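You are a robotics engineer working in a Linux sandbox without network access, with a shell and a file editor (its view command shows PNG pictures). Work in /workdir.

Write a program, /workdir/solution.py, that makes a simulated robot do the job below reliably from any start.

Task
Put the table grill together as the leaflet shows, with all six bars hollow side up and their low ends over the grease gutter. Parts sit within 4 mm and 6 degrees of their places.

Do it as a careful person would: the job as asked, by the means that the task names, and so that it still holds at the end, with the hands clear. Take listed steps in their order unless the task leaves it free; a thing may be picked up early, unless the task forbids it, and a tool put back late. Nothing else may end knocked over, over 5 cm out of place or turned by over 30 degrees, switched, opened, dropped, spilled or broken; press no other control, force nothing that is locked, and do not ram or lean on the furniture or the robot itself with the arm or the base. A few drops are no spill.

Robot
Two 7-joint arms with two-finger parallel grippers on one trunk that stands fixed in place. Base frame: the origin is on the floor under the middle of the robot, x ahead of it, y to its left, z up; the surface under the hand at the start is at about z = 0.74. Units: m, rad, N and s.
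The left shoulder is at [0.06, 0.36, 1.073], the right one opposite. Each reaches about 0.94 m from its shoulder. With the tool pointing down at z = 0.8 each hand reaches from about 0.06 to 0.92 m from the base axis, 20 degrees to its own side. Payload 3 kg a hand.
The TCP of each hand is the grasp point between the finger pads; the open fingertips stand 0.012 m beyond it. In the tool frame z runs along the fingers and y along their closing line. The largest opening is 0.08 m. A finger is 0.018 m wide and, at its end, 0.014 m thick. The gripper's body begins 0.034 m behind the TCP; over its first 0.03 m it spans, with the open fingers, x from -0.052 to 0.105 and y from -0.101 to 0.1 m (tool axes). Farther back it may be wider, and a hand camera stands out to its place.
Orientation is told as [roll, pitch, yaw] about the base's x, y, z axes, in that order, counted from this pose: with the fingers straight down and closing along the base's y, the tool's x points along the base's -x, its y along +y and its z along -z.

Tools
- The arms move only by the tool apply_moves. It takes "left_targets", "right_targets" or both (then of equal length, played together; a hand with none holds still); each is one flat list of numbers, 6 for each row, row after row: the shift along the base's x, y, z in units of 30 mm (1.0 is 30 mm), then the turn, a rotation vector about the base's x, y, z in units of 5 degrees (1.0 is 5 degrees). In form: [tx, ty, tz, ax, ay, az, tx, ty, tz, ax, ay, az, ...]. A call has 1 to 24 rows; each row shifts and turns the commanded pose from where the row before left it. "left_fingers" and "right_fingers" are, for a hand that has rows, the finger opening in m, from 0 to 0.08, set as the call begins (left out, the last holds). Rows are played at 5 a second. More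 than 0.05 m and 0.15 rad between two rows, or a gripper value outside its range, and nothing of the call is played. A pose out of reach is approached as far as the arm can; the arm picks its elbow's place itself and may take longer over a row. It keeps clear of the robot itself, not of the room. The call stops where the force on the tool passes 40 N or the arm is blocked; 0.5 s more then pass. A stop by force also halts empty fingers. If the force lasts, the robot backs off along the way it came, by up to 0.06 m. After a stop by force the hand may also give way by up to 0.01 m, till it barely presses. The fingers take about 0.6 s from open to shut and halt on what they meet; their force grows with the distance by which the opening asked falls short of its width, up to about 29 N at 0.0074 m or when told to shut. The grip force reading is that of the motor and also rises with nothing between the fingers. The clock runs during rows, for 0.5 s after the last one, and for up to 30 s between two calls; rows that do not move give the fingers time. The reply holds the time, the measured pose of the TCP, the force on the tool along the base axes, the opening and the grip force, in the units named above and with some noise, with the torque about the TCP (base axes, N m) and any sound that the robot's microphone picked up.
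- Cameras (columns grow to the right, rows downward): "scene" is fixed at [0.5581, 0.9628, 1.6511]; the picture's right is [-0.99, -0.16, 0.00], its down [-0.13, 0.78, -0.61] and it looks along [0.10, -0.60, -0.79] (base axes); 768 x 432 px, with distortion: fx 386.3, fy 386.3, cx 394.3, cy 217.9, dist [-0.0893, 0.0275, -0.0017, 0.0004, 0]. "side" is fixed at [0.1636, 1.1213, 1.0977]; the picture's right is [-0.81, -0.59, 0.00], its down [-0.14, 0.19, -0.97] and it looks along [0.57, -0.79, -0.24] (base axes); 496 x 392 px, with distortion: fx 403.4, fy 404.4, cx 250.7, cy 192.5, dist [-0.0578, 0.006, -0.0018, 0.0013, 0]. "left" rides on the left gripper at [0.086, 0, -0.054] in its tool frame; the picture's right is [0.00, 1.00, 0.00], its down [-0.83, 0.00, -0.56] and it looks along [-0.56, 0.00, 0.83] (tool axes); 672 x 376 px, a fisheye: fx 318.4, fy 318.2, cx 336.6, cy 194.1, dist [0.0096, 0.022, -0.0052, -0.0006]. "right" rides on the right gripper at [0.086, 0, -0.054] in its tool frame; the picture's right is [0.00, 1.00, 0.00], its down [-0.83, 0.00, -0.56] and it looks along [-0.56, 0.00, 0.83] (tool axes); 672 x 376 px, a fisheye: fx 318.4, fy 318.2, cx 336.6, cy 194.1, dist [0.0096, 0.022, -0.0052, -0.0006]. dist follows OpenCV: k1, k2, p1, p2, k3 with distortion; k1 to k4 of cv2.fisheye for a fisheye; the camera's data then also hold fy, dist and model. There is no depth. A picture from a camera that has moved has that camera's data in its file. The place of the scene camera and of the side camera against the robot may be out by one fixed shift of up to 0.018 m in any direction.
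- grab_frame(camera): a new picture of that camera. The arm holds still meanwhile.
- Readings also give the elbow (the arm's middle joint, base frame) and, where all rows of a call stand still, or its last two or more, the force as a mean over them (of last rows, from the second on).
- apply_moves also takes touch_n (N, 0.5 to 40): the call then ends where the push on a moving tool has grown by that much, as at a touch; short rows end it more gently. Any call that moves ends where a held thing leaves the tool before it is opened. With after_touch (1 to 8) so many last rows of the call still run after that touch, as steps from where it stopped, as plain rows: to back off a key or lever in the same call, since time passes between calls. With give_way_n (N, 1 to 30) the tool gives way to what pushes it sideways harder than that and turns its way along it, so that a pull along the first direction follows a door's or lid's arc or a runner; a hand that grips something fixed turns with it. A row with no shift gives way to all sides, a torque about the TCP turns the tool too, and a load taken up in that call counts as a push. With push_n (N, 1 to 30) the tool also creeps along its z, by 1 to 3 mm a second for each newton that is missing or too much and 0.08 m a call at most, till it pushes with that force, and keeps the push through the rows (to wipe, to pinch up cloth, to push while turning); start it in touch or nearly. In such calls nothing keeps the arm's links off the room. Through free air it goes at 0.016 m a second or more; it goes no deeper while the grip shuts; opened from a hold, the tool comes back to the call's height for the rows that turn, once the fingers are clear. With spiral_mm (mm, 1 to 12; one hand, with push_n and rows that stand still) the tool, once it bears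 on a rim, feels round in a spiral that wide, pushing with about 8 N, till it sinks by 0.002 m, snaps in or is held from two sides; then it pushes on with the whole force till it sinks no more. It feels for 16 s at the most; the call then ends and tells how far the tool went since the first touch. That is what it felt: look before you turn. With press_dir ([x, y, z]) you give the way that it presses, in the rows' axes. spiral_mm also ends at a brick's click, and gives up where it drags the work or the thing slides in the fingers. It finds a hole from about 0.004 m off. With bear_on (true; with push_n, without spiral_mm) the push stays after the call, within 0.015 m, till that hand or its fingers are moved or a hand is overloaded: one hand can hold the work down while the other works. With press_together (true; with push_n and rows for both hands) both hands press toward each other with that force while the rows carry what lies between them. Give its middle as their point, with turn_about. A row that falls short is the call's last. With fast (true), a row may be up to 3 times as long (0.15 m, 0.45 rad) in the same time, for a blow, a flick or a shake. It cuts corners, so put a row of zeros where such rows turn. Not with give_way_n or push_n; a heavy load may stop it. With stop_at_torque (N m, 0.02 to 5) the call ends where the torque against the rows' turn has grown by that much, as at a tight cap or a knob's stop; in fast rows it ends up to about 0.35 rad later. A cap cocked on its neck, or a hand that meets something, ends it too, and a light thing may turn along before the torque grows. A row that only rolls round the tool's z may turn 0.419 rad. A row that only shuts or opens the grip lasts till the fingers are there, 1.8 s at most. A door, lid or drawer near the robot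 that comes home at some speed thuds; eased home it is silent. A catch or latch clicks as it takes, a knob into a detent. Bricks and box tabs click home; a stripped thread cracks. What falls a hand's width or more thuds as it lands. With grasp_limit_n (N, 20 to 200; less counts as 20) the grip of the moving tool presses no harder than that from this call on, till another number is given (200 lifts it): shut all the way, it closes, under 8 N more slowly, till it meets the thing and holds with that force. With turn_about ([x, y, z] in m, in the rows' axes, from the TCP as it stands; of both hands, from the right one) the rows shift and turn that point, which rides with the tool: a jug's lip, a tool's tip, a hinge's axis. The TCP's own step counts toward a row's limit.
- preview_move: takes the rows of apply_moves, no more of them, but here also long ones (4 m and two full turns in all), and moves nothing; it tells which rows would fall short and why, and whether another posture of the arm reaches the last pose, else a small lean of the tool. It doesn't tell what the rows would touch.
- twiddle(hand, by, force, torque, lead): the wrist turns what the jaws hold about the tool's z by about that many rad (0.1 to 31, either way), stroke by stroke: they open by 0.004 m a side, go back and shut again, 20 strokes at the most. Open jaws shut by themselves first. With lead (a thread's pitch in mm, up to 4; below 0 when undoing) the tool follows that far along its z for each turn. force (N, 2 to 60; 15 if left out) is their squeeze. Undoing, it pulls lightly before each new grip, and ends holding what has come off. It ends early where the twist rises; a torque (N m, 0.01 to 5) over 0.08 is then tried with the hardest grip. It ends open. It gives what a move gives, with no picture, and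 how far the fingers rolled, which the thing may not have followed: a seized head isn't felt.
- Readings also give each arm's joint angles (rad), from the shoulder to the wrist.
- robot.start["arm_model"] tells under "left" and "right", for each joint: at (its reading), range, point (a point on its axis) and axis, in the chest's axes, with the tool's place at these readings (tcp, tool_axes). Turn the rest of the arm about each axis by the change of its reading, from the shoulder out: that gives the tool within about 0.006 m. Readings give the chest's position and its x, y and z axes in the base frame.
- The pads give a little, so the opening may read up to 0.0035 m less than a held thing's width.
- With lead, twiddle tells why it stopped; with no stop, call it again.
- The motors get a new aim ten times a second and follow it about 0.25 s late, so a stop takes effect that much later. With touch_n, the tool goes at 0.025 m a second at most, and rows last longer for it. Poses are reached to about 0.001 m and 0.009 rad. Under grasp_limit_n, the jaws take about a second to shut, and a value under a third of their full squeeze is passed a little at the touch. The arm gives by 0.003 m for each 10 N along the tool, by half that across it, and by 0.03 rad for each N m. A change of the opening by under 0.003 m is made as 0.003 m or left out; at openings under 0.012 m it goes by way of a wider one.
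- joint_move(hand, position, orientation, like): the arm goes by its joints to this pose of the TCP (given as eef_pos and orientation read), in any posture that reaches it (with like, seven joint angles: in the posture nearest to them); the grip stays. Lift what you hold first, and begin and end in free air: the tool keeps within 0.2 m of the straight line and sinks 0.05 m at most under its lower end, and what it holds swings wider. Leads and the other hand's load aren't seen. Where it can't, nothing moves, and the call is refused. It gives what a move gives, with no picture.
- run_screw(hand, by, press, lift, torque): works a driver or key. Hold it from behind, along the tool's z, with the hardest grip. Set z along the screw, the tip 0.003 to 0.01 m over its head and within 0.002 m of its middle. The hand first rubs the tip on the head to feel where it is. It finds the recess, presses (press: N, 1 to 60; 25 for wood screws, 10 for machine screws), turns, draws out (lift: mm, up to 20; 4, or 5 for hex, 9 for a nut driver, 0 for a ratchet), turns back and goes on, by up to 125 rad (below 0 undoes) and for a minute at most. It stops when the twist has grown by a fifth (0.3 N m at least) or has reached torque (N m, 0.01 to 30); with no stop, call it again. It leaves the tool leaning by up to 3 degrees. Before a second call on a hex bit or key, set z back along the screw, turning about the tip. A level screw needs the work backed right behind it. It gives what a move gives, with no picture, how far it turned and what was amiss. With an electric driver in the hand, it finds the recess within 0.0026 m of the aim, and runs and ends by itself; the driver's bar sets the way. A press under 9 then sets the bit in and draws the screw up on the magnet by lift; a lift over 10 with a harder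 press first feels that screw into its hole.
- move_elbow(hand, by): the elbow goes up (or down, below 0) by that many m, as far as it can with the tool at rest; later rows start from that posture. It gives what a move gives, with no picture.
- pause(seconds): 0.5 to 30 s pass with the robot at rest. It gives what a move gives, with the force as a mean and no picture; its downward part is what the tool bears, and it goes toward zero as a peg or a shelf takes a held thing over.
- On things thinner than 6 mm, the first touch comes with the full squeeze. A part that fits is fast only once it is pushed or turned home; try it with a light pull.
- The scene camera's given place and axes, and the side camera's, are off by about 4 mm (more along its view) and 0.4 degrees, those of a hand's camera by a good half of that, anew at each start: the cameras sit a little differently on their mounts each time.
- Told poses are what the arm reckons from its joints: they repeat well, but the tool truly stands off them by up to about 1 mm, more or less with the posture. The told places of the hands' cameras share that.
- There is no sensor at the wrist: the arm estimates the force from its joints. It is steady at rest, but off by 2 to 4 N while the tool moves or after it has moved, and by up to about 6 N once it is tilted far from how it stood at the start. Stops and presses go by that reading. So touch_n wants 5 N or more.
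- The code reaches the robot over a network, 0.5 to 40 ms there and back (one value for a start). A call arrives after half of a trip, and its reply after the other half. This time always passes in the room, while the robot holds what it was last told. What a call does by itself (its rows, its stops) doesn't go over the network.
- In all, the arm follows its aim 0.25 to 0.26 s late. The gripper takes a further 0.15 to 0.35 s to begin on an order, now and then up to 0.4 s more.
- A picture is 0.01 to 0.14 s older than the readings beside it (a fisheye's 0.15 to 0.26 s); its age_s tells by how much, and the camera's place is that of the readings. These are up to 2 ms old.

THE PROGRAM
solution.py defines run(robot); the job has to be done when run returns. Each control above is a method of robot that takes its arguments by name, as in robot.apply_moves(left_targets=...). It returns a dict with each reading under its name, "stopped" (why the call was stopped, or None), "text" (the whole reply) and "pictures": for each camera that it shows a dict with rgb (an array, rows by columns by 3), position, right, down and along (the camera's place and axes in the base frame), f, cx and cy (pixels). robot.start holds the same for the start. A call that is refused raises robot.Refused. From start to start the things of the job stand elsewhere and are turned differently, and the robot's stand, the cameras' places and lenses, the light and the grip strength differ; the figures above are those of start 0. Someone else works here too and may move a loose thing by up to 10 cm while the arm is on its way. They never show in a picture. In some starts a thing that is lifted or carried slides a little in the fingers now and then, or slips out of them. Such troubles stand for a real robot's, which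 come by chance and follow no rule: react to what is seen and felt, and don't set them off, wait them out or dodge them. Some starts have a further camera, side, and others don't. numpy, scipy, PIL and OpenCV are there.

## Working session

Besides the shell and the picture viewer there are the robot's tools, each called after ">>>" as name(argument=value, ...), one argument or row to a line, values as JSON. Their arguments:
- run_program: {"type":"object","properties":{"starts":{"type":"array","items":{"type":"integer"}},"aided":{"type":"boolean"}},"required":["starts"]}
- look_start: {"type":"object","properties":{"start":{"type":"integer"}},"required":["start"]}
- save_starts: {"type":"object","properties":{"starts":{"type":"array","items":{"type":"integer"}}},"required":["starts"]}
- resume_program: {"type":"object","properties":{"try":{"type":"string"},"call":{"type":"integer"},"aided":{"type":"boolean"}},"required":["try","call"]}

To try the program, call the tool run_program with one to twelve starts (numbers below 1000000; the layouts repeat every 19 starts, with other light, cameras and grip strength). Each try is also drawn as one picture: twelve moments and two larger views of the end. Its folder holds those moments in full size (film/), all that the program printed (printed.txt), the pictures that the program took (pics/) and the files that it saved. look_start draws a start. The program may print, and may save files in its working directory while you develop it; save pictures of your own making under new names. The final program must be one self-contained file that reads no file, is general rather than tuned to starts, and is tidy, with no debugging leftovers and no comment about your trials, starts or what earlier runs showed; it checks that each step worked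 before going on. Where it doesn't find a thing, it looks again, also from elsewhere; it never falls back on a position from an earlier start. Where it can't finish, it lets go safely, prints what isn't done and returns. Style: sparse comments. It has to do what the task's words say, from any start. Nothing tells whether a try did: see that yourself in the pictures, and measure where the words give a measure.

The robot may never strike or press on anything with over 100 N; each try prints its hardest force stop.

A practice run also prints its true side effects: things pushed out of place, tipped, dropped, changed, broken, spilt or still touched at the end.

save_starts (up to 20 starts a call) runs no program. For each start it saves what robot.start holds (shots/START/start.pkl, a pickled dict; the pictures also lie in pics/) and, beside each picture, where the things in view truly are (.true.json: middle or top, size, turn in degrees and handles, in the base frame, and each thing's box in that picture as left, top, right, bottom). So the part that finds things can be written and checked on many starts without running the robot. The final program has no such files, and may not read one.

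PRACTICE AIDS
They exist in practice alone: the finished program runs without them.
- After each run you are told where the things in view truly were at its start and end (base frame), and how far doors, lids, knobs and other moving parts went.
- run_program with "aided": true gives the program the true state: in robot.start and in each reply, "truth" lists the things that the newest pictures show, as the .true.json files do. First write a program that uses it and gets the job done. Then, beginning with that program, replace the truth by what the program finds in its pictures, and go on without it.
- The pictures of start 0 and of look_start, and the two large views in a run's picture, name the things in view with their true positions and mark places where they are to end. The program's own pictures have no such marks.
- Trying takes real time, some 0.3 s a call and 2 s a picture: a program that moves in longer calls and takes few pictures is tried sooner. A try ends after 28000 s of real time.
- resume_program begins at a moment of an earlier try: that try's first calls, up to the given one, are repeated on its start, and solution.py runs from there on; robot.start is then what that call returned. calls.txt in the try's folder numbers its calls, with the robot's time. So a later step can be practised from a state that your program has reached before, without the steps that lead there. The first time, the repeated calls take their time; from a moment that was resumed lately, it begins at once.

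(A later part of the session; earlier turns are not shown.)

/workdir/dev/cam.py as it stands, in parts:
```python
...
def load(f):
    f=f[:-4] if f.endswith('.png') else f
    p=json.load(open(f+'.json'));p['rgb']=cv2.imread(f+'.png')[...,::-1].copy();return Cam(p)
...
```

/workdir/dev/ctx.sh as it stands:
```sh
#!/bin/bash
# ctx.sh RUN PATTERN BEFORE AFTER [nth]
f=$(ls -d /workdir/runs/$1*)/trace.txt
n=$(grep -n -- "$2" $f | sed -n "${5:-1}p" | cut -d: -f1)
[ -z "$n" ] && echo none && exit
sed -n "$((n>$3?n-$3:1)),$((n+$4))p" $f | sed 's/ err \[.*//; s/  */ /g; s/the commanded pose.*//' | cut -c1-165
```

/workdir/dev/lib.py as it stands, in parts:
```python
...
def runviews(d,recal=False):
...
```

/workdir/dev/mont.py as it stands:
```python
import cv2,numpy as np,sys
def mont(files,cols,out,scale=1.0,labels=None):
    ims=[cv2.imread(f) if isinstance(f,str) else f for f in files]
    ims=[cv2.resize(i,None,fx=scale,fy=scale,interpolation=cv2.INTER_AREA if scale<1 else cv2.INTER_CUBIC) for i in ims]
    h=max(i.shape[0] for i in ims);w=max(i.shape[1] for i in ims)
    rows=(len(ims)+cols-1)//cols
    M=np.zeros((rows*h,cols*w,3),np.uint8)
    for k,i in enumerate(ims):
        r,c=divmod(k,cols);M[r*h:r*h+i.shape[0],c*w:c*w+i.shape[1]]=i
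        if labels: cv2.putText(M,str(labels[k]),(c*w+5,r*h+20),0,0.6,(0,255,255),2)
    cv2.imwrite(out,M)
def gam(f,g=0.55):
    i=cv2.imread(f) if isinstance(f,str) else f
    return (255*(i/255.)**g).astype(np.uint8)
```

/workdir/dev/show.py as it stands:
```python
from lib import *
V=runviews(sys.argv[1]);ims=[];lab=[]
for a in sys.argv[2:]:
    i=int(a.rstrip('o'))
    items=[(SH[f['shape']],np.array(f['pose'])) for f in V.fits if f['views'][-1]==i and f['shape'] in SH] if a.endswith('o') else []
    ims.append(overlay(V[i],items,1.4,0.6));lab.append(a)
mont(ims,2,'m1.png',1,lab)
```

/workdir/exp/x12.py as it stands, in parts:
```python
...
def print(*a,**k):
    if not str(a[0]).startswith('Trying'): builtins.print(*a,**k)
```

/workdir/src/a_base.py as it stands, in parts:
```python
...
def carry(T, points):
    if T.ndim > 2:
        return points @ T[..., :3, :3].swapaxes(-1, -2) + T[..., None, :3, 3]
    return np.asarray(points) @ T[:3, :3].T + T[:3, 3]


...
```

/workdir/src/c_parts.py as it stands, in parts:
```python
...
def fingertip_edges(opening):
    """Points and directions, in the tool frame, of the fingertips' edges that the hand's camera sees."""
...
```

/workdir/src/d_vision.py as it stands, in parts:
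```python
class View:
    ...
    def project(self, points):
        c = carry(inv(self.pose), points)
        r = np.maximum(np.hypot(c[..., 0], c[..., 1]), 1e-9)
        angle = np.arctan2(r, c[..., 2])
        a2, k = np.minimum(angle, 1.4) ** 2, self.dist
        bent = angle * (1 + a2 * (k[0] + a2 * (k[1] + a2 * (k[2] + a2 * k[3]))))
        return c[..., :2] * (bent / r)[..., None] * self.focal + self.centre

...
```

```bash
cd /workdir && dev/ctx.sh 039_start216 "did not get hold" 22 22; python3 - <<'P'
import json,numpy as np
np.set_printoptions(suppress=True,precision=1)
for r in ('039_start216','039_start215','039_start314159'):
    L=json.load(open(f'runs/{r}/log.json'))
    for a in ('left','right'):
        m=[np.array(l['mount']) for l in L if l['arm']==a]
        print(r,a,m[0][:3,3]*1000,(m[-1]-m[0])[:3,3]*1000)
P
```

```text
 fit brazier+ v [51] d [1.2 0.1 0.8] [ 0. 0. -0.] sup 0.93 n 219 m 1.83
 play 163 left ok 7.0 miss [ 0.1 0. -0.5] [ 0.1 -0.3 -0.3] F [ 2.4 -1.3 -1.8] w 2.7
 truth held 52 gutter [-37. 13. 9.2] off [-0.8 -0.4 -1.2] tilt 1 h 20
 fit gutter v [52] d [ 0.1 -0. 0.4] [-0.3 0.1 0. ] sup 0.84 n 74 m 1.44
 fit gutter v [52] d [-0. 0. 0.9] [-0.4 0.4 0. ] sup 0.86 n 74 m 1.49
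 fit brazier+ v [52] d [-0.1 0. 0.5] [ 0. -0. -0.] sup 0.93 n 109 m 1.89
let_go left gutter berth(brazier 0 [ 0. -99.5 58. ] [ 0. 0. 180.]) call 164 t 303 cpu 38 q [ 0.7 0.7 -0.4 1.9 0.4 0.7 -1.5] [-0.1 -0.4 -0.4 2.5 -0.2 1. -0.4]
 play 165 left ok None miss [-0. 0.2 0.5] [0.2 0.3 0.3] F [ 2.6 -0.7 -1.4] w 10.6
inspect left ['gutter'] call 166 t 306 cpu 38 q [ 0.7 0.6 -0.4 1.9 0.3 0.8 -1.4] [-0.1 -0.4 -0.4 2.5 -0.2 1. -0.4]
 fit brazier+ v [53] d [-0.4 0.3 -0.1] [0. 0. 0.] sup 0.93 n 751 m 1.87
 fit gutter v [53] d [-0.1 -0.2 -0. ] [-0. -0. 0.1] sup 0.95 n 190 m 1.94
 => error gutter 0 [ 0.1 0.2 -0. ] [0. 0. 0.1]
pick right bar [28.1 -0. 20.8] [-177.3 0. 31.3] berth(brazier 1 [-54. -12. 98.4] [ 3. 3. -90.]) call 168 t 308 cpu 39 q [ 0.9 0.5 -0.5 1.6 0. 1.2 -1.2] [-0.1 -0.4 -0
 play 170 right ok None miss [0.2 0.2 0.7] [-0.4 -0.1 -0.4] F [ 0.8 -0.9 -0.2] w 27.1
 fit bar stand+ v [54] d [ 2.5 -3.8 3.8] [-0. 0. 0.3] sup 0.99 n 478 m 1.98
 play 173 right ok 7.0 miss [-0.2 -0. -0.4] [-0.2 -0.1 -0.1] F [ 0.9 -0.2 0.3] w 27.1
 fit bar stand+ v [55] d [ 1.4 -0.6 1. ] [ 0. -0. -0.] sup 0.95 n 344 m 1.90
 fit bar v [54, 55] d [0.1 0.5 0.2] [-0.2 0.1 -0. ] sup 0.94 n 173 m 1.91
 stopped 176 stopped in row 2 (right hand): the force on the tool changed by as much as was asked; 
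 play 176 right STOP 7.0 miss [-2.1 0.3 -7.9] [ 0.1 0. -0.2] F [ 0.3 -0.3 1.1] w 27.1
 stopped 177 stopped in row 2 (right hand): the force on the tool changed by as much as was asked; 
 play 177 right STOP 7.0 miss [-3. 0.5 -7.6] [ 0.1 0. -0.2] F [1.1 0.5 0.6] w 27.1
!! Trouble the fingers did not get hold of the bar
pick right bar [-26.1 0. 20.3] [ 0. 170. 0.] berth(brazier 2 [-18. -12. 98.4] [ 3. -3. 90.]) call 177 t 321 cpu 39 q [ 0.4 -0.6 -0.8 2.5 -0.5 1.1 -0.1] [ 0.2 0.7 -0.
 play 179 right ok None miss [-1. 0.1 1.5] [-0.2 -0.1 -0.1] F [ 1.2 -0.2 -1.4] w 27.1
 fit bar stand+ v [56] d [-6.1 4.3 2.3] [-0. -0. -0.1] sup 0.99 n 478 m 1.98
 play 182 right ok 7.0 miss [-0.2 0.6 1. ] [ 0.1 -0.3 0.2] F [ 1.5 0.3 -0.1] w 27.1
 fit bar stand+ v [57] d [-0.9 0.4 2.5] [-0. -0. -0.1] sup 0.95 n 334 m 1.87
 fit bar v [56, 57] d [-0.2 0.1 -0.1] [-0.2 0.2 0. ] sup 0.96 n 191 m 1.92
 stopped 185 stopped in row 3 (right hand): the force on the tool changed by as much as was asked; 
 play 185 right STOP 7.0 miss [-0.8 0.5 -6.4] [0.1 0.1 0. ] F [ 0.8 -0.6 -0.4] w 27.1
 stopped 186 stopped in row 2 (right hand): the force on the tool changed by as much as was asked; 
 play 186 right STOP 7.0 miss [ 0. -0.4 -5.4] [0.1 0.1 0. ] F [ 0.8 -1.4 0.3] w 27.1
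!! Trouble the fingers did not get hold of the bar
pick right bar [-36. 0. 19.5] [180. -0. 0.] berth(brazier 3 [ 18. -12. 98.4] [ 3. -3. 90.]) call 186 t 334 cpu 40 q [ 0.4 -0.6 -0.8 2.5 -0.5 1.1 -0.1] [-0.2 1. 0.4 1
 play 188 right ok None miss [ 0.4 1. -0.1] [0.1 0.1 0.2] F [ 1.7 -1.1 -1. ] w 27.1
 fit bar stand+ v [58] d [ 5.8 -4.6 2.6] [-0. 0. 0.3] sup 0.99 n 478 m 1.99
 play 191 right ok 7.0 miss [0.4 0.8 0.4] [-0.1 0.1 -0. ] F [ 0.5 -1.4 0.6] w 27.1
 fit bar stand+ v [59] d [0.6 0.3 2.6] [-0. 0. 0.1] sup 0.96 n 265 m 1.92
 fit bar v [58, 59] d [-0.4 0. -0.5] [-0. 0. -0.] sup 0.98 n 162 m 1.97
 stopped 194 stopped in row 3 (right hand): the force on the tool changed by as much as was asked; 
 play 194 right STOP 7.0 miss [-0.4 -0.2 -5.8] [-0.1 0.2 0.1] F [-1.1 -1.4 -1. ] w 27.1
 stopped 195 stopped in row 3 (right hand): the force on the tool changed by as much as was asked; 
 play 195 right STOP 7.0 miss [-0.5 -0.5 -4.6] [-0.1 0.2 0.1] F [-0.8 -0.2 -0.3] w 27.1
!! Trouble the fingers did not get hold of the bar
039_start216 left [ 86.9  -0.4 -55.1] [-1.3 -1.3 -1.9]
039_start216 right [ 86.5   0.6 -53.9] [-0.4 -0.5 -4.2]
039_start215 left [ 86.2   0.9 -54.8] [-0.9 -2.7  0.1]
039_start215 right [ 85.2   0.6 -54.3] [-2.8  1.6  0.8]
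039_start314159 left [ 86.    1.2 -55. ] [-0.2 -0.8  0.7]
039_start314159 right [ 85.2   0.4 -54.1] [ 1.2 -1.8 -3.1]
```

```bash
cd /workdir && dev/ctx.sh 039_start215 "did not go home" 75 3 | grep -v "play.*ok" | cut -c1-140
```

```text
 fit rail stand+ v [26] d [ 0.1 0.5 -0.1] [-0. 0. 0.1] sup 0.95 n 206 m 1.92
 fit rail v [25, 26] d [0. 0.1 0.1] [ 0. -0. -0.] sup 1.00 n 302 m 1.95
place left rail berth(brazier 1 [ 0. -60. 62.] [0. 0. 0.]) call 87 t 168 cpu 26 q [-0.1 0.7 -0. 1.8 0. 0.7 -0. ] [ 0. -0.5 -0.5 2.5 -0.3 1.1
 truth held 27 rail [0.4 0.8 8.8] off [-0.4 0.8 0.2] tilt 0 h 43
 fit rail v [27] d [ 0.4 -0.1 0. ] [-0.1 -0. -0. ] sup 1.00 n 60 m 1.88
 fit rail v [27] d [ 0.8 -0.2 0.1] [-0.3 -0.4 -0. ] sup 1.00 n 60 m 1.88
 fit brazier+ v [27] d [-0.2 -3.7 -0.3] [-0. 0. -0.2] sup 0.74 n 296 m 1.55
 truth held 28 rail [ 0.5 0.8 10.1] off [-0.9 0.8 -1.1] tilt 0 h 43
 fit rail v [28] d [ 0.1 -0.1 0. ] [-0.1 -0. -0. ] sup 1.00 n 60 m 1.88
 fit rail v [28] d [ 0.2 -0.2 0.1] [-0.2 -0.2 -0. ] sup 1.00 n 60 m 1.88
 fit brazier+ v [28] d [0.4 4.4 0.6] [-0. -0. 0.] sup 0.76 n 257 m 1.57
 stopped 94 stopped in row 3 (left hand): the force on the tool changed by as much as was asked; 
 play 94 left STOP 7.0 miss [ -0.7 -0.2 -23.4] [-0.1 -0.2 0.1] F [ 0.5 -0.5 -2.6] w 6.1
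 stopped 95 stopped in row 2 (left hand): the force on the tool changed by as much as was asked; 
 play 95 left STOP 7.0 miss [ -0.7 -0.1 -23.3] [ 0. -0.3 0.2] F [-0.2 -0.4 -1.7] w 6.1
 truth held 29 rail [0.8 0.4 9.2] off [-1.3 0.5 -0.2] tilt 0 h 42
 fit rail v [29] d [ 0.1 -0.1 0. ] [-0.1 -0. 0. ] sup 1.00 n 60 m 1.88
 fit rail v [29] d [ 0.3 -0.2 0.1] [-0.3 -0.2 0. ] sup 1.00 n 60 m 1.88
 fit brazier+ v [29] d [ 0.2 -0.2 0.3] [-0. -0. 0.1] sup 0.75 n 201 m 1.60
 truth held 30 rail [ 0.5 -0. 9.6] off [-1. 0.1 -0.7] tilt 1 h 45
 fit rail v [30] d [-0. -0. 0.] [-0. -0. 0.] sup 1.00 n 60 m 1.88
 fit rail v [30] d [-0. -0.1 0.1] [-0.1 -0.1 0. ] sup 1.00 n 60 m 1.88
 fit brazier+ v [30] d [-0.4 0.1 0.4] [-0. -0. -0.] sup 0.72 n 249 m 1.53
 stopped 101 stopped in row 3 (left hand): the force on the tool changed by as much as was asked; 
 play 101 left STOP 7.0 miss [ -0.5 0.1 -23.9] [ 0. 0.1 -0.3] F [ 0.5 -2.3 -2.3] w 6.1
 stopped 102 stopped in row 2 (left hand): the force on the tool changed by as much as was asked; 
 play 102 left STOP 7.0 miss [ -0.5 0.3 -23.9] [0.1 0.1 0.1] F [-0.1 -2.6 -2.9] w 6.1
 truth held 31 rail [1.4 0.2 9.5] off [-1.9 0.3 -0.6] tilt 0 h 42
 fit rail v [31] d [-0.1 -0. 0. ] [-0.1 -0.1 0. ] sup 1.00 n 60 m 1.88
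 fit rail v [31] d [ 0.1 -0.2 0.1] [-0.2 -0.3 0. ] sup 1.00 n 60 m 1.88
 fit brazier+ v [31] d [0.5 0.1 0.7] [-0. 0. -0.] sup 0.77 n 195 m 1.66
 truth held 32 rail [1. 0.4 9. ] off [-1.4 0.5 -0.2] tilt 0 h 42
 fit rail v [32] d [ 0. -0. 0.] [ 0. -0. -0.] sup 1.00 n 60 m 1.88
 fit rail v [32] d [ 0.2 -0.1 0.2] [-0.1 -0.3 -0. ] sup 1.00 n 60 m 1.88
 fit brazier+ v [32] d [-0.4 -0.3 0.2] [-0. -0. -0.] sup 0.73 n 245 m 1.56
 stopped 108 stopped in row 3 (left hand): the force on the tool changed by as much as was asked; 
 play 108 left STOP 7.0 miss [ 0.7 0.5 -23.7] [-0.2 -0.1 0. ] F [ 0.9 -0.9 -1.8] w 6.1
 stopped 109 stopped in row 2 (left hand): the force on the tool changed by as much as was asked; 
 play 109 left STOP 7.0 miss [ 0.7 0.5 -23.7] [-0.3 -0.1 0. ] F [ 0.7 -1.4 -1.5] w 6.1
 truth held 33 rail [0.4 0.1 9. ] off [-0.8 0.3 -0.2] tilt 1 h 42
 fit rail v [33] d [ 0.1 -0. 0.1] [-0. -0. 0.] sup 1.00 n 60 m 1.88
 fit rail v [33] d [ 0.2 -0. 0.2] [-0.1 -0.2 -0. ] sup 1.00 n 60 m 1.88
 fit brazier+ v [33] d [-0.2 0.4 0.4] [-0. 0. 0.2] sup 0.73 n 208 m 1.57
 truth held 34 rail [1.2 0.5 9. ] off [-1.7 0.7 -0.3] tilt 0 h 42
 fit rail v [34] d [ 0. -0. 0.] [-0.1 -0. 0. ] sup 1.00 n 60 m 1.88
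 fit rail v [34] d [ 0.1 -0.1 0.1] [-0.2 -0.1 0. ] sup 1.00 n 60 m 1.88
 fit brazier+ v [34] d [ 0.2 -0. 0.5] [-0. -0. -0.1] sup 0.74 n 245 m 1.57
 stopped 115 stopped in row 3 (left hand): the force on the tool changed by as much as was asked; 
 play 115 left STOP 7.0 miss [ -0.1 0.3 -23.1] [ 0.5 -0. -0.5] F [-0.4 -2.7 -4.3] w 6.1
 stopped 116 stopped in row 2 (left hand): the force on the tool changed by as much as was asked; 
 play 116 left STOP 7.0 miss [ -0.2 -0.1 -23.4] [-0.1 0.2 -0.1] F [-1. -1.5 -2.3] w 6.1
 truth held 35 rail [0.3 0.3 8.9] off [-0.8 0.5 -0.2] tilt 1 h 42
 fit rail v [35] d [-0.1 -0. -0. ] [-0.1 -0.1 0. ] sup 1.00 n 60 m 1.88
 fit rail v [35] d [ 0.2 -0.1 0.1] [-0.2 -0.5 -0. ] sup 1.00 n 61 m 1.89
 fit brazier+ v [35] d [-0. -0.2 0.4] [-0. -0. 0.] sup 0.76 n 198 m 1.62
 truth held 36 rail [0.8 0.7 8.5] off [-1.1 0.9 0.2] tilt 1 h 43
 fit rail v [36] d [0. 0. 0.] [ 0. -0. -0.] sup 1.00 n 60 m 1.88
 fit rail v [36] d [0.2 0. 0.1] [ 0.1 -0.3 -0. ] sup 1.00 n 60 m 1.88
 fit brazier+ v [36] d [-0.1 0. 0.4] [-0. -0. -0.] sup 0.71 n 246 m 1.53
 stopped 122 stopped in row 3 (left hand): the force on the tool changed by as much as was asked; 
 play 122 left STOP 7.0 miss [ -0.3 1.2 -23.5] [-0. 0. 0.4] F [-0.8 -1.8 -4. ] w 6.1
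 stopped 123 stopped in row 2 (left hand): the force on the tool changed by as much as was asked; 
 play 123 left STOP 7.0 miss [ -0.1 0.7 -23.5] [-0.2 0. 0.4] F [-0.2 -1.6 -3.3] w 6.1
 truth held 37 rail [1.3 0.6 8.9] off [-1.7 0.8 -0.2] tilt 1 h 42
 fit rail v [37] d [ 0.1 -0. 0.1] [-0. -0. -0.] sup 1.00 n 60 m 1.88
 fit rail v [37] d [0.3 0. 0.4] [ 0.1 -0.3 -0. ] sup 1.00 n 58 m 1.88
 fit brazier+ v [37] d [0.3 0. 0.3] [-0. -0. -0.] sup 0.75 n 199 m 1.60
!! Trouble the rail did not go home
put_back rail call 125 t 237 cpu 28 q [ 0. 0.3 0.3 2.2 -0.2 0.6 -1.1] [ 0. -0.5 -0.5 2.5 -0.3 1.1 -0.3]
```

```bash
cd /workdir/dev && sed -n 30,80p lib.py; OMP_NUM_THREADS=1 python3 show.py 039_start215 27o 28o 29o 24o; cd ..; dev/ctx.sh 039_start215 "^place left rail" 42 0 2 | grep -v "play.*ok" | cut -c1-140
```

```text
        V.append(View(st['pictures'][h],toolpose(st[h+'_eef_pos'],st[h+'_orientation']),st[h+'_gripper_width'],nominal(st['pictures'][h],toolpose(st[h+'_eef_pos'],st[h+'_orientation']))))
    return V
def truth(s):
    out=[]
    for f in glob.glob(f'/workdir/shots/{s}/pics/*.true.json'):
        for t in json.load(open(f))['things']:
            if not any(o['name']==t['name'] and o['centre']==t['centre'] for o in out): out.append(t)
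    return out
def layout(s):
    T=truth(s);g=lambda n:[t for t in T if t['name']==n];L={}
    t=g('table brazier')[0];L['brazier']=tpose(t['centre'],t['yaw'])@shift(y=0.018)
    t=g('coal pan')[0];L['pan']=tpose(t['centre'],t['yaw'])
    t=g('grease gutter')[0];L['gutter']=tpose(t['centre'],t['yaw'])
    r=g('notched rail');L['rails']=tpose(np.mean([t['centre'] for t in r],0),r[0]['yaw'])
    r=g('grill bar');L['bars']=tpose(np.mean([t['centre'] for t in r],0),r[0]['yaw']+90)
    return L
def perr(A,B,sym=True):
    d=to_vector(inv(B)@A);y=wrap(yaw_of(A)-yaw_of(B))
    if sym: y=wrap(2*y)/2
    return np.r_[(A[:3,3]-B[:3,3])/MM,y/DEG]
class FakeRobot:
    def __init__(s,n): s.start=pickle.load(open(f'/workdir/shots/{n}/start.pkl','rb'))
EDGE={4:.57,5:.57,9:.57,10:.57,7:.62}
def mkscene(front,*poses):
    S=Scene();S.front=front
    for t,p in zip([t for t in S.things if t.lost],poses): t.seat=p;t.lost=False
    return S
def loadscene(s,arm):
    S=Scene();S.front=s['front'] and tuple(s['front']);T=list(S.things)
    if not s.get('v'): T[1],T[2]=T[2],T[1]
    for t,d in zip(T,s['things']):
        c=d['carrier'];t.seat=d['seat'] and np.array(d['seat']);t.place=d['place'];t.lost=d['lost']
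        t.carrier=None if c is None else arm(c) if isinstance(c,str) else T[c]
    return S
def truescene(s):
    L=layout(s);return mkscene((EDGE.get(s,.52),0),L['brazier'],L['bars'],L['rails'],L['pan'],L['gutter'])
def runviews(d,recal=False):
    d=glob.glob('/workdir/runs/'+d+'*')[0];log=json.load(open(d+'/log.json'))
    F=[f for f in sorted(glob.glob(d+'/pics/*.png')) if re.search(r'_(left|right)\.png',f) and not os.path.basename(f).startswith('000')]
    last={l['arm']:np.array(l['mount']) for l in log}
    if recal or last['left'].shape!=(4,4):
        if recal or not os.path.exists(d+'/mounts.pkl'):
            for a in last:
                I=[i for i in range(6) if log[i]['arm']==a];m=loadview(F[I[0]],None,0.08,np.array(log[I[0]]['tool'])).mount
                calibrate([loadview(F[i],m,log[i]['opening'],np.array(log[i]['tool'])) for i in I]);last[a]=m
            pickle.dump(last,open(d+'/mounts.pkl','wb'))
        last=pickle.load(open(d+'/mounts.pkl','rb'))
    class L(dict):
        def __missing__(s,i):
            l=log[i];v=loadview(F[i],last[l['arm']],l['opening'],np.array(l['tool']));v.n=i;s[i]=v;return v
    V=L();V.files=F;V.log=log;V.dir=d;V.mounts=last
find rail call 131 t 255 cpu 28 q [-0.1 0.7 -0. 1.8 0. 0.7 -0. ] [ 0. -0.5 -0.5 2.5 -0.3 1.1 -0.3]
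 fit rail+ v [39] d [-0.3 3.5 0.1] [-0. 0. -1.3] sup 0.60 n 165 m 1.23
 fit rail+ v [39] d [ 0.3 -3.5 0.1] [ 0. -0. -1.3] sup 0.60 n 165 m 1.23
 fit rail+ v [38] d [ 2.4 6.6 -0. ] [-0. 0. 1.6] sup 0.58 n 132 m 0.97
 fit rail+ v [38] d [-2.5 -6.6 -0. ] [ 0. -0. 1.6] sup 0.58 n 132 m 0.97
 fit rail+ v [38] d [-0.5 -5.4 0. ] [ 0. -0. 1.7] sup 0.67 n 145 m 1.15
 fit rail+ v [38] d [0.4 5.4 0. ] [0. 0. 1.7] sup 0.66 n 145 m 1.15
 fit rail+ v [39] d [ 4.3 -5.9 0. ] [ 0. 0. -1.5] sup 0.43 n 168 m 0.91
 fit rail+ v [39] d [4.6 4.6 0. ] [-0. 0. -1.2] sup 0.46 n 167 m 0.83
 fit rail+ v [38] d [2.2 3.9 0. ] [ 0. 0. -0.4] sup 0.40 n 190 m 0.70
 fit rail+ v [38] d [-0.1 -3.1 -0. ] [-0. 0. 2.3] sup 0.35 n 191 m 0.72
 fit rail+ v [39] d [-1.7 -1.3 0.1] [ 0. -0. -0.7] sup 0.70 n 124 m 1.40
 fit rail+ v [39] d [1.7 1.3 0.1] [-0. 0. -0.7] sup 0.70 n 124 m 1.40
 fit rail+ v [39] d [-1. 3.6 0.1] [-0. 0. -1.5] sup 0.47 n 166 m 1.01
 fit rail+ v [39] d [ 1. -3.6 0.1] [ 0. -0. -1.5] sup 0.47 n 166 m 1.00
 fit rail+ v [38] d [-3. 2.4 -0.1] [ 0. 0. -0.2] sup 0.34 n 179 m 0.62
 fit rail+ v [38] d [ 3.2 -2.4 -0.1] [-0. -0. -0.2] sup 0.34 n 180 m 0.63
 fit rail+ v [39] d [ 0.4 2.1 -0. ] [ 0. 0. -0.2] sup 0.33 n 189 m 0.50
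 fit rail+ v [39] d [-0.2 -2.1 -0. ] [-0. -0. -0.2] sup 0.33 n 189 m 0.51
 fit rail+ v [38] d [-3.6 -0.4 -0. ] [ 0. -0. 3.8] sup 0.39 n 181 m 0.72
 fit rail+ v [38] d [ 3.7 0.4 -0. ] [-0. 0. 3.8] sup 0.39 n 181 m 0.72
 fit rail+ v [38] d [-0.1 -1.1 -0.2] [ 0. 0. -0.2] sup 0.86 n 190 m 1.78
 fit rail+ v [38] d [ 0.1 1.1 -0.2] [-0. -0. -0.2] sup 0.86 n 190 m 1.78
 fit rail+ v [38] d [ 1.1 -4.1 -0.1] [0. 0. 0.2] sup 0.58 n 177 m 0.92
 fit rail+ v [38] d [-1.5 -8.8 -0.1] [-0. -0. -0.2] sup 0.67 n 182 m 1.23
 fit rail+ v [38] d [4.6 4.9 0.1] [0. 0. 0.8] sup 0.63 n 167 m 1.11
 fit rail+ v [38] d [-5.1 -4.9 0.1] [-0. -0. 0.8] sup 0.65 n 167 m 1.18
 fit rail+ v [40] d [ 0.4 -0.7 -0.1] [ 0. 0. -0.2] sup 0.97 n 193 m 1.87
 fit rail+ v [40] d [-0.4 0.7 -0.1] [-0. -0. -0.2] sup 0.97 n 193 m 1.87
arrange call 137 t 262 cpu 30 q [-0.1 0.6 -0. 1.4 -0. 1.4 -0.1] [ 0. -0.5 -0.5 2.5 -0.3 1.1 -0.3]
pick left rail [ 0. -0. 30.] [180. -0. 0.] berth(brazier 1 [ 0. -60. 62.] [ 0. 0. 180.]) call 137 t 264 cpu 31 q [-0.1 0.6 -0. 1.4 -0. 1.4 -
 fit rail stand+ v [41] d [-0.4 -0.4 -0.1] [-0. 0. -0.1] sup 0.94 n 398 m 1.84
 fit rail stand+ v [42] d [-0.3 0.8 0.2] [-0. 0. 0.1] sup 0.93 n 200 m 1.89
 fit rail v [41, 42] d [-0.3 -0.1 -0.2] [ 0.1 -0. -0. ] sup 0.99 n 302 m 1.94
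place left rail berth(brazier 1 [ 0. -60. 62.] [ 0. 0. 180.]) call 146 t 277 cpu 32 q [-0.1 0.7 -0. 1.8 0. 0.7 -0.1] [ 0. -0.5 -0.5 2.5 -0.3
```

View /workdir/dev/m1.png

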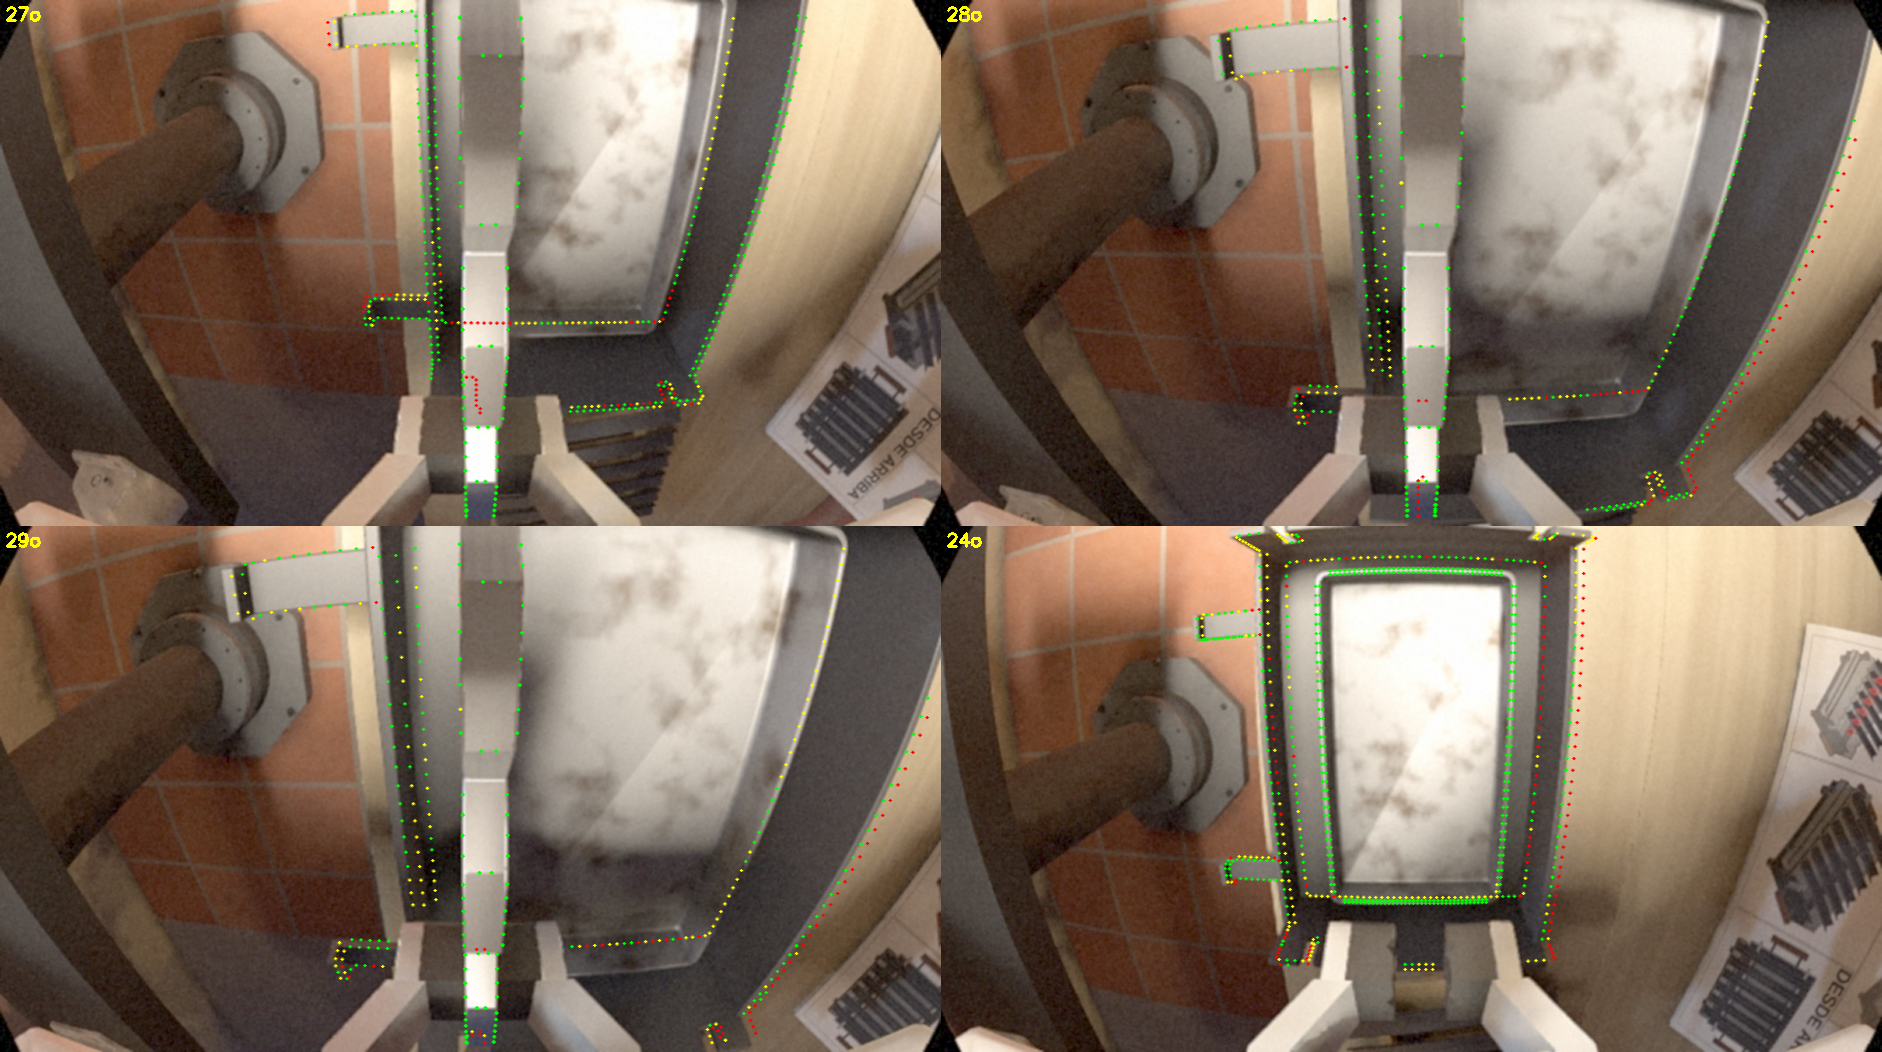

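```bash
cd /workdir && dev/ctx.sh 039_start215 "^place left coal" 8 32 1 | cut -c1-140; sed -n 80,100p dev/lib.py
```

```text
arrange call 57 t 120 cpu 23 q [ 0.1 0.3 0.3 1.9 -0.3 1.1 -1. ] [ 0. -0.5 -0.5 2.5 -0.3 1.1 -0.3]
pick left coal pan [21.9 53.5 25.8] [179.3 -0. 15.7] berth(brazier 0 [ 0. 0. 24.] [ 0. 0. 180.]) call 57 t 122 cpu 25 q [ 0.1 0.3 0.3 1.9 -0
 play 58 left ok None miss [ 0.1 -0.3 0.4] [ 0.1 0. -0.1] F [ 0.5 -2.7 0.9] w 12.0
 fit pan+ v [19] d [ 0.1 -0. -0.9] [-0. -0. -0.1] sup 0.85 n 288 m 1.70
 play 61 left ok 7.0 miss [-0.1 -0.3 0.7] [ 0. 0.1 -0.2] F [ 0. -3. 1.] w 12.0
 fit pan+ v [20] d [-0.1 0.2 0.8] [-0. 0. 0.6] sup 0.96 n 178 m 1.95
 play 64 left ok 7.0 miss [-0.2 0.3 0.3] [-0.1 0.1 -0.1] F [-0.2 -2.1 1.2] w 12.0
 play 65 left ok None miss [-0.2 -0. 0.2] [-0.1 0.2 -0. ] F [ 0.1 -2.3 0.3] w 2.9
place left coal pan berth(brazier 0 [ 0. 0. 24.] [ 0. 0. 180.]) call 66 t 134 cpu 25 q [-0.4 0.6 -0. 1.9 -0.3 0.5 -1.8] [ 0. -0.5 -0.5 2.5 -
 truth held 21 coal pan [-22.1 54. 9.1] off [ 1.8 -0.5 -0.4] tilt 1 h 30
 fit pan v [21] d [ 0.8 0.2 -0.1] [ 0.3 0.4 -0.1] sup 0.98 n 129 m 1.97
 fit pan v [21] d [0.9 0.6 0.4] [0.5 0.3 0.1] sup 0.98 n 127 m 1.97
 fit brazier+ v [21] d [-0.7 3.5 0. ] [-0. -0. -0.1] sup 0.79 n 155 m 1.55
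 play 70 left ok 7.0 miss [-0.3 -0.7 -0.1] [-0.1 -0.2 0.2] F [-1.4 -1.2 -1.3] w 2.9
 truth held 22 coal pan [-22. 54.6 9.4] off [ 1. -1.2 -0.7] tilt 0 h 28
 fit pan v [22] d [-0.1 -0. 0. ] [ 0.1 0.1 -0. ] sup 0.95 n 123 m 1.94
 fit pan v [22] d [-0.1 0.1 0.3] [0.3 0.1 0. ] sup 0.95 n 121 m 1.94
 fit brazier+ v [22] d [-0.1 -0.4 0. ] [ 0. -0. 0.1] sup 0.84 n 75 m 1.62
 play 73 left ok 7.0 miss [-0.1 0.7 -0.2] [-0.1 0.3 -0.2] F [ 0. -1.1 -1. ] w 2.9
 truth held 23 coal pan [-21.8 53.5 9.5] off [ 1.2 -0.1 -0.8] tilt 1 h 30
 fit pan v [23] d [-0.1 -0. 0. ] [-0.1 -0. -0.1] sup 0.97 n 123 m 1.96
 fit pan v [23] d [-0. -0.3 -0.6] [-0.8 0.1 -0.2] sup 0.95 n 128 m 1.95
 fit brazier+ v [23] d [-0.2 0.5 -0.1] [-0. -0. 0.1] sup 0.85 n 56 m 1.65
let_go left coal pan berth(brazier 0 [ 0. 0. 24.] [ 0. 0. 180.]) call 74 t 149 cpu 25 q [ 0.1 0.5 0.2 2.2 -0.5 0.6 -0.8] [ 0. -0.5 -0.5 2.5 
 play 75 left ok None miss [-0. 0.5 -0.2] [-0.1 0.2 -0.1] F [ 0.7 -1.2 0. ] w 12.0
inspect left ['coal pan'] call 76 t 152 cpu 25 q [ 0.1 0.4 0.2 2.2 -0.5 0.7 -0.8] [ 0. -0.5 -0.5 2.5 -0.3 1.1 -0.3]
 fit brazier+ v [24] d [-0.4 -0.6 -0.5] [-0. -0. 0.2] sup 0.77 n 450 m 1.56
 fit pan v [24] d [0.1 0. 0. ] [0. 0. 0.] sup 1.00 n 288 m 2.00
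 => error coal pan 0 [-0.1 -0. 0. ] [-0. -0. 0.]
pick left rail [-0. 0. 30.] [ 0. 180. 0.] berth(brazier 1 [ 0. -60. 62.] [0. 0. 0.]) call 78 t 154 cpu 26 q [ 0.1 0.4 0.3 1.9 -0.4 1.1 -0.9]
 play 79 left ok None miss [ 0.6 0.5 -0.2] [-0.2 0. -0.1] F [-0.3 -1.9 0.5] w 17.9
 fit rail stand+ v [25] d [-0.3 -0.2 -1. ] [ 0. -0. -0.] sup 0.92 n 398 m 1.80
 play 82 left ok 7.0 miss [ 0.3 0.7 -0.1] [-0.1 0. -0.1] F [ 0.5 -3.7 1.7] w 17.9
 fit rail stand+ v [26] d [ 0.1 0.5 -0.1] [-0. 0. 0.1] sup 0.95 n 206 m 1.92
 fit rail v [25, 26] d [0. 0.1 0.1] [ 0. -0. -0.] sup 1.00 n 302 m 1.95
 play 85 left ok 7.0 miss [0.5 0.4 0.1] [-0.1 0. -0.1] F [-0.3 -1.1 2.5] w 17.9
 play 86 left ok None miss [ 0.4 0.3 -0. ] [-0.1 -0.1 -0. ] F [ 0.5 -1.3 3.2] w 6.1
place left rail berth(brazier 1 [ 0. -60. 62.] [0. 0. 0.]) call 87 t 168 cpu 26 q [-0.1 0.7 -0. 1.8 0. 0.7 -0. ] [ 0. -0.5 -0.5 2.5 -0.3 1.1
 truth held 27 rail [0.4 0.8 8.8] off [-0.4 0.8 0.2] tilt 0 h 43
 fit rail v [27] d [ 0.4 -0.1 0. ] [-0.1 -0. -0. ] sup 1.00 n 60 m 1.88
 fit rail v [27] d [ 0.8 -0.2 0.1] [-0.3 -0.4 -0. ] sup 1.00 n 60 m 1.88
    V=L();V.files=F;V.log=log;V.dir=d;V.mounts=last
    V.fits=json.load(open(d+'/fits.json')) if os.path.exists(d+'/fits.json') else []
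    V.snaps=json.load(open(d+'/snaps.json')) if os.path.exists(d+'/snaps.json') else []
    return V
def runs(*pre): return [os.path.basename(d) for p in pre for d in sorted(glob.glob('/workdir/runs/'+p+'*'))]
def viewscene(V,i):
    """The scene as the program knew it at the last snapshot before view i."""
    s=[x for x in V.snaps if x['view']<=i]
    if not s: return None
    arm=Arm.__new__(Arm);arm.pose=V[i].tool;arm.name=V.log[i]['arm']
    return loadscene(s[-1],lambda c:arm)
def truecentre(V,i,thing):
    """The true centre (and yaw) nearest to the thing in view i, or None."""
    key=thing.name.split()[-1];mid=middle(thing,thing.pose)
    c=[t for t in V.log[i].get('truth',[]) if key in t[0] and 'block' not in t[0]]
    return min(c,key=lambda t:np.linalg.norm(t[1]-mid))[1:3] if c else None
def middle(thing,pose): return carry(pose,[0,0,thing.kind.top/2] if thing.kind else [0,-0.018,0.049])
SH=dict(brazier=BRAZIER,pan=PAN,gutter=GUTTER,rail=RAIL,bar=BAR)
def snapscene(V,call,arms):
    s=[x for x in json.load(open(V.dir+'/snaps.json')) if x['call']<=call][-1]
    return loadscene(s,lambda c:{a.name:a for a in arms}[c])
```

```bash
cd /workdir/dev && cat t22.py; cat t36.py; ls
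```

```text
from lib import *
for r in sys.argv[1:]:
    V=runviews(r);ref={}
    print(r)
    for i in range(26):
        v=V[i];a=V.log[i]['arm'];M=inv(v.tool)@v.told
        ref.setdefault(a,M)
        if a=='left': print(i,'yaw %4.0f'%(yaw_of(v.tool@DOWNWARD)/DEG),'cam in tool',(M[:3,3]/MM).round(1),'d',fmt(M@inv(ref[a]))[-17:],'base',((v.told[:3,3]-carry(v.tool,CAMERA))/MM).round(1))
from lib import *
# measured vs true lengthwise error of bars at inspections
R=[]
for d in runs(*sys.argv[1:]):
    V=runviews(d);rows=[]
    for f in V.fits:
        if f['shape']=='brazier': B=np.array(f['pose']);bv=f['views'][-1]
        if f['shape']!='bar': continue
        i=f['views'][-1];l=V.log[i];P=np.array(f['pose'])
        if P[2,3]<0.83 or l['opening']<0.025 or bv!=i or 'truth' not in l: continue
        c=carry(P,[0,0,0.0076]);t=min((t for t in l['truth'] if 'bar' in t[0]),key=lambda t:np.linalg.norm(t[1]-c))
        b=[t for t in l['truth'] if 'brazier' in t[0]][0]
        eb=(carry(B,[0,-0.018,0])-b[1])@B[:3,1]/MM;e=(c-t[1])@B[:3,1]/MM
        eye=carry(inv(B),(np.array(l['tool'])@np.array(l['mount']))[:3,3])
        R.append((e-eb,e,eb,eye[1]/MM,len(f['views'])));rows.append(R[-1])
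    if rows: print(d[:3]+d[9:],np.mean(rows,0).round(1)[:4],np.std(rows,0).round(1)[0],end=' | ')
R=np.array(R);print('\n',R.mean(0),R.std(0),np.percentile(R[:,0],[0,1,5,50,95,99,100]))
for lo,hi in((-300,-100),(-100,-50),(-50,0),(0,50),(50,300)):
    m=(R[:,3]>lo)&(R[:,3]<=hi);print(lo,hi,m.sum(),R[m,:3].mean(0).round(2) if m.any() else '',R[m,0].std().round(2) if m.any() else '')
build.sh
cam.py
cases_b.pkl
crop.py
ctx.sh
e1.py
ed.py
end037.txt
ends037.png
final_v1.py
fitdims.py
grade.py
grade2.py
grips.py
leaf.npy
lib.py
m1.png
m2.png
mkresume.py
mont.py
o1.txt
o2.txt
overview.py
overview.txt
rect.py
show.py
sim.py
src_old
t1.py
t10.py
t11.py
t12.py
t13.py
t14.py
t15.py
t16.py
t17.py
t18.py
t19.py
t2.py
t20.py
t21.py
t22.py
t23.py
t24.py
t25.py
t26.py
t27.py
t28.py
t29.py
t3.py
t30.py
t31.py
t32.py
t33.py
t34.py
t35.py
t36.py
t37.py
t4.py
t5.py
t6.py
t7.py
t8.py
t9.py
xlib.py
```

```bash
cd /workdir/dev && cat > t40.py <<'P'
from lib import *
def tips(v,scale=3):
    im=gam(np.clip(v.image[...,::-1],0,255).astype(np.uint8),0.6);im=cv2.resize(im,None,fx=scale,fy=scale,interpolation=cv2.INTER_CUBIC)
    for p in v.project(carry(v.tool,fingertip_edges(v.opening)[0])): cv2.circle(im,tuple(int(round(a*16)) for a in (p+0.5)*scale-0.5),16,(0,255,0),-1,cv2.LINE_AA,4)
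    return im[230*scale:,170*scale:500*scale]
V=runviews(sys.argv[1]);I=[int(a) for a in sys.argv[2:]]
mont([tips(V[i]) for i in I],2,'m1.png',1,I)
P
OMP_NUM_THREADS=1 python3 t40.py 039_start216 1 4 5 55 0 2
```

```text
(no output)
```

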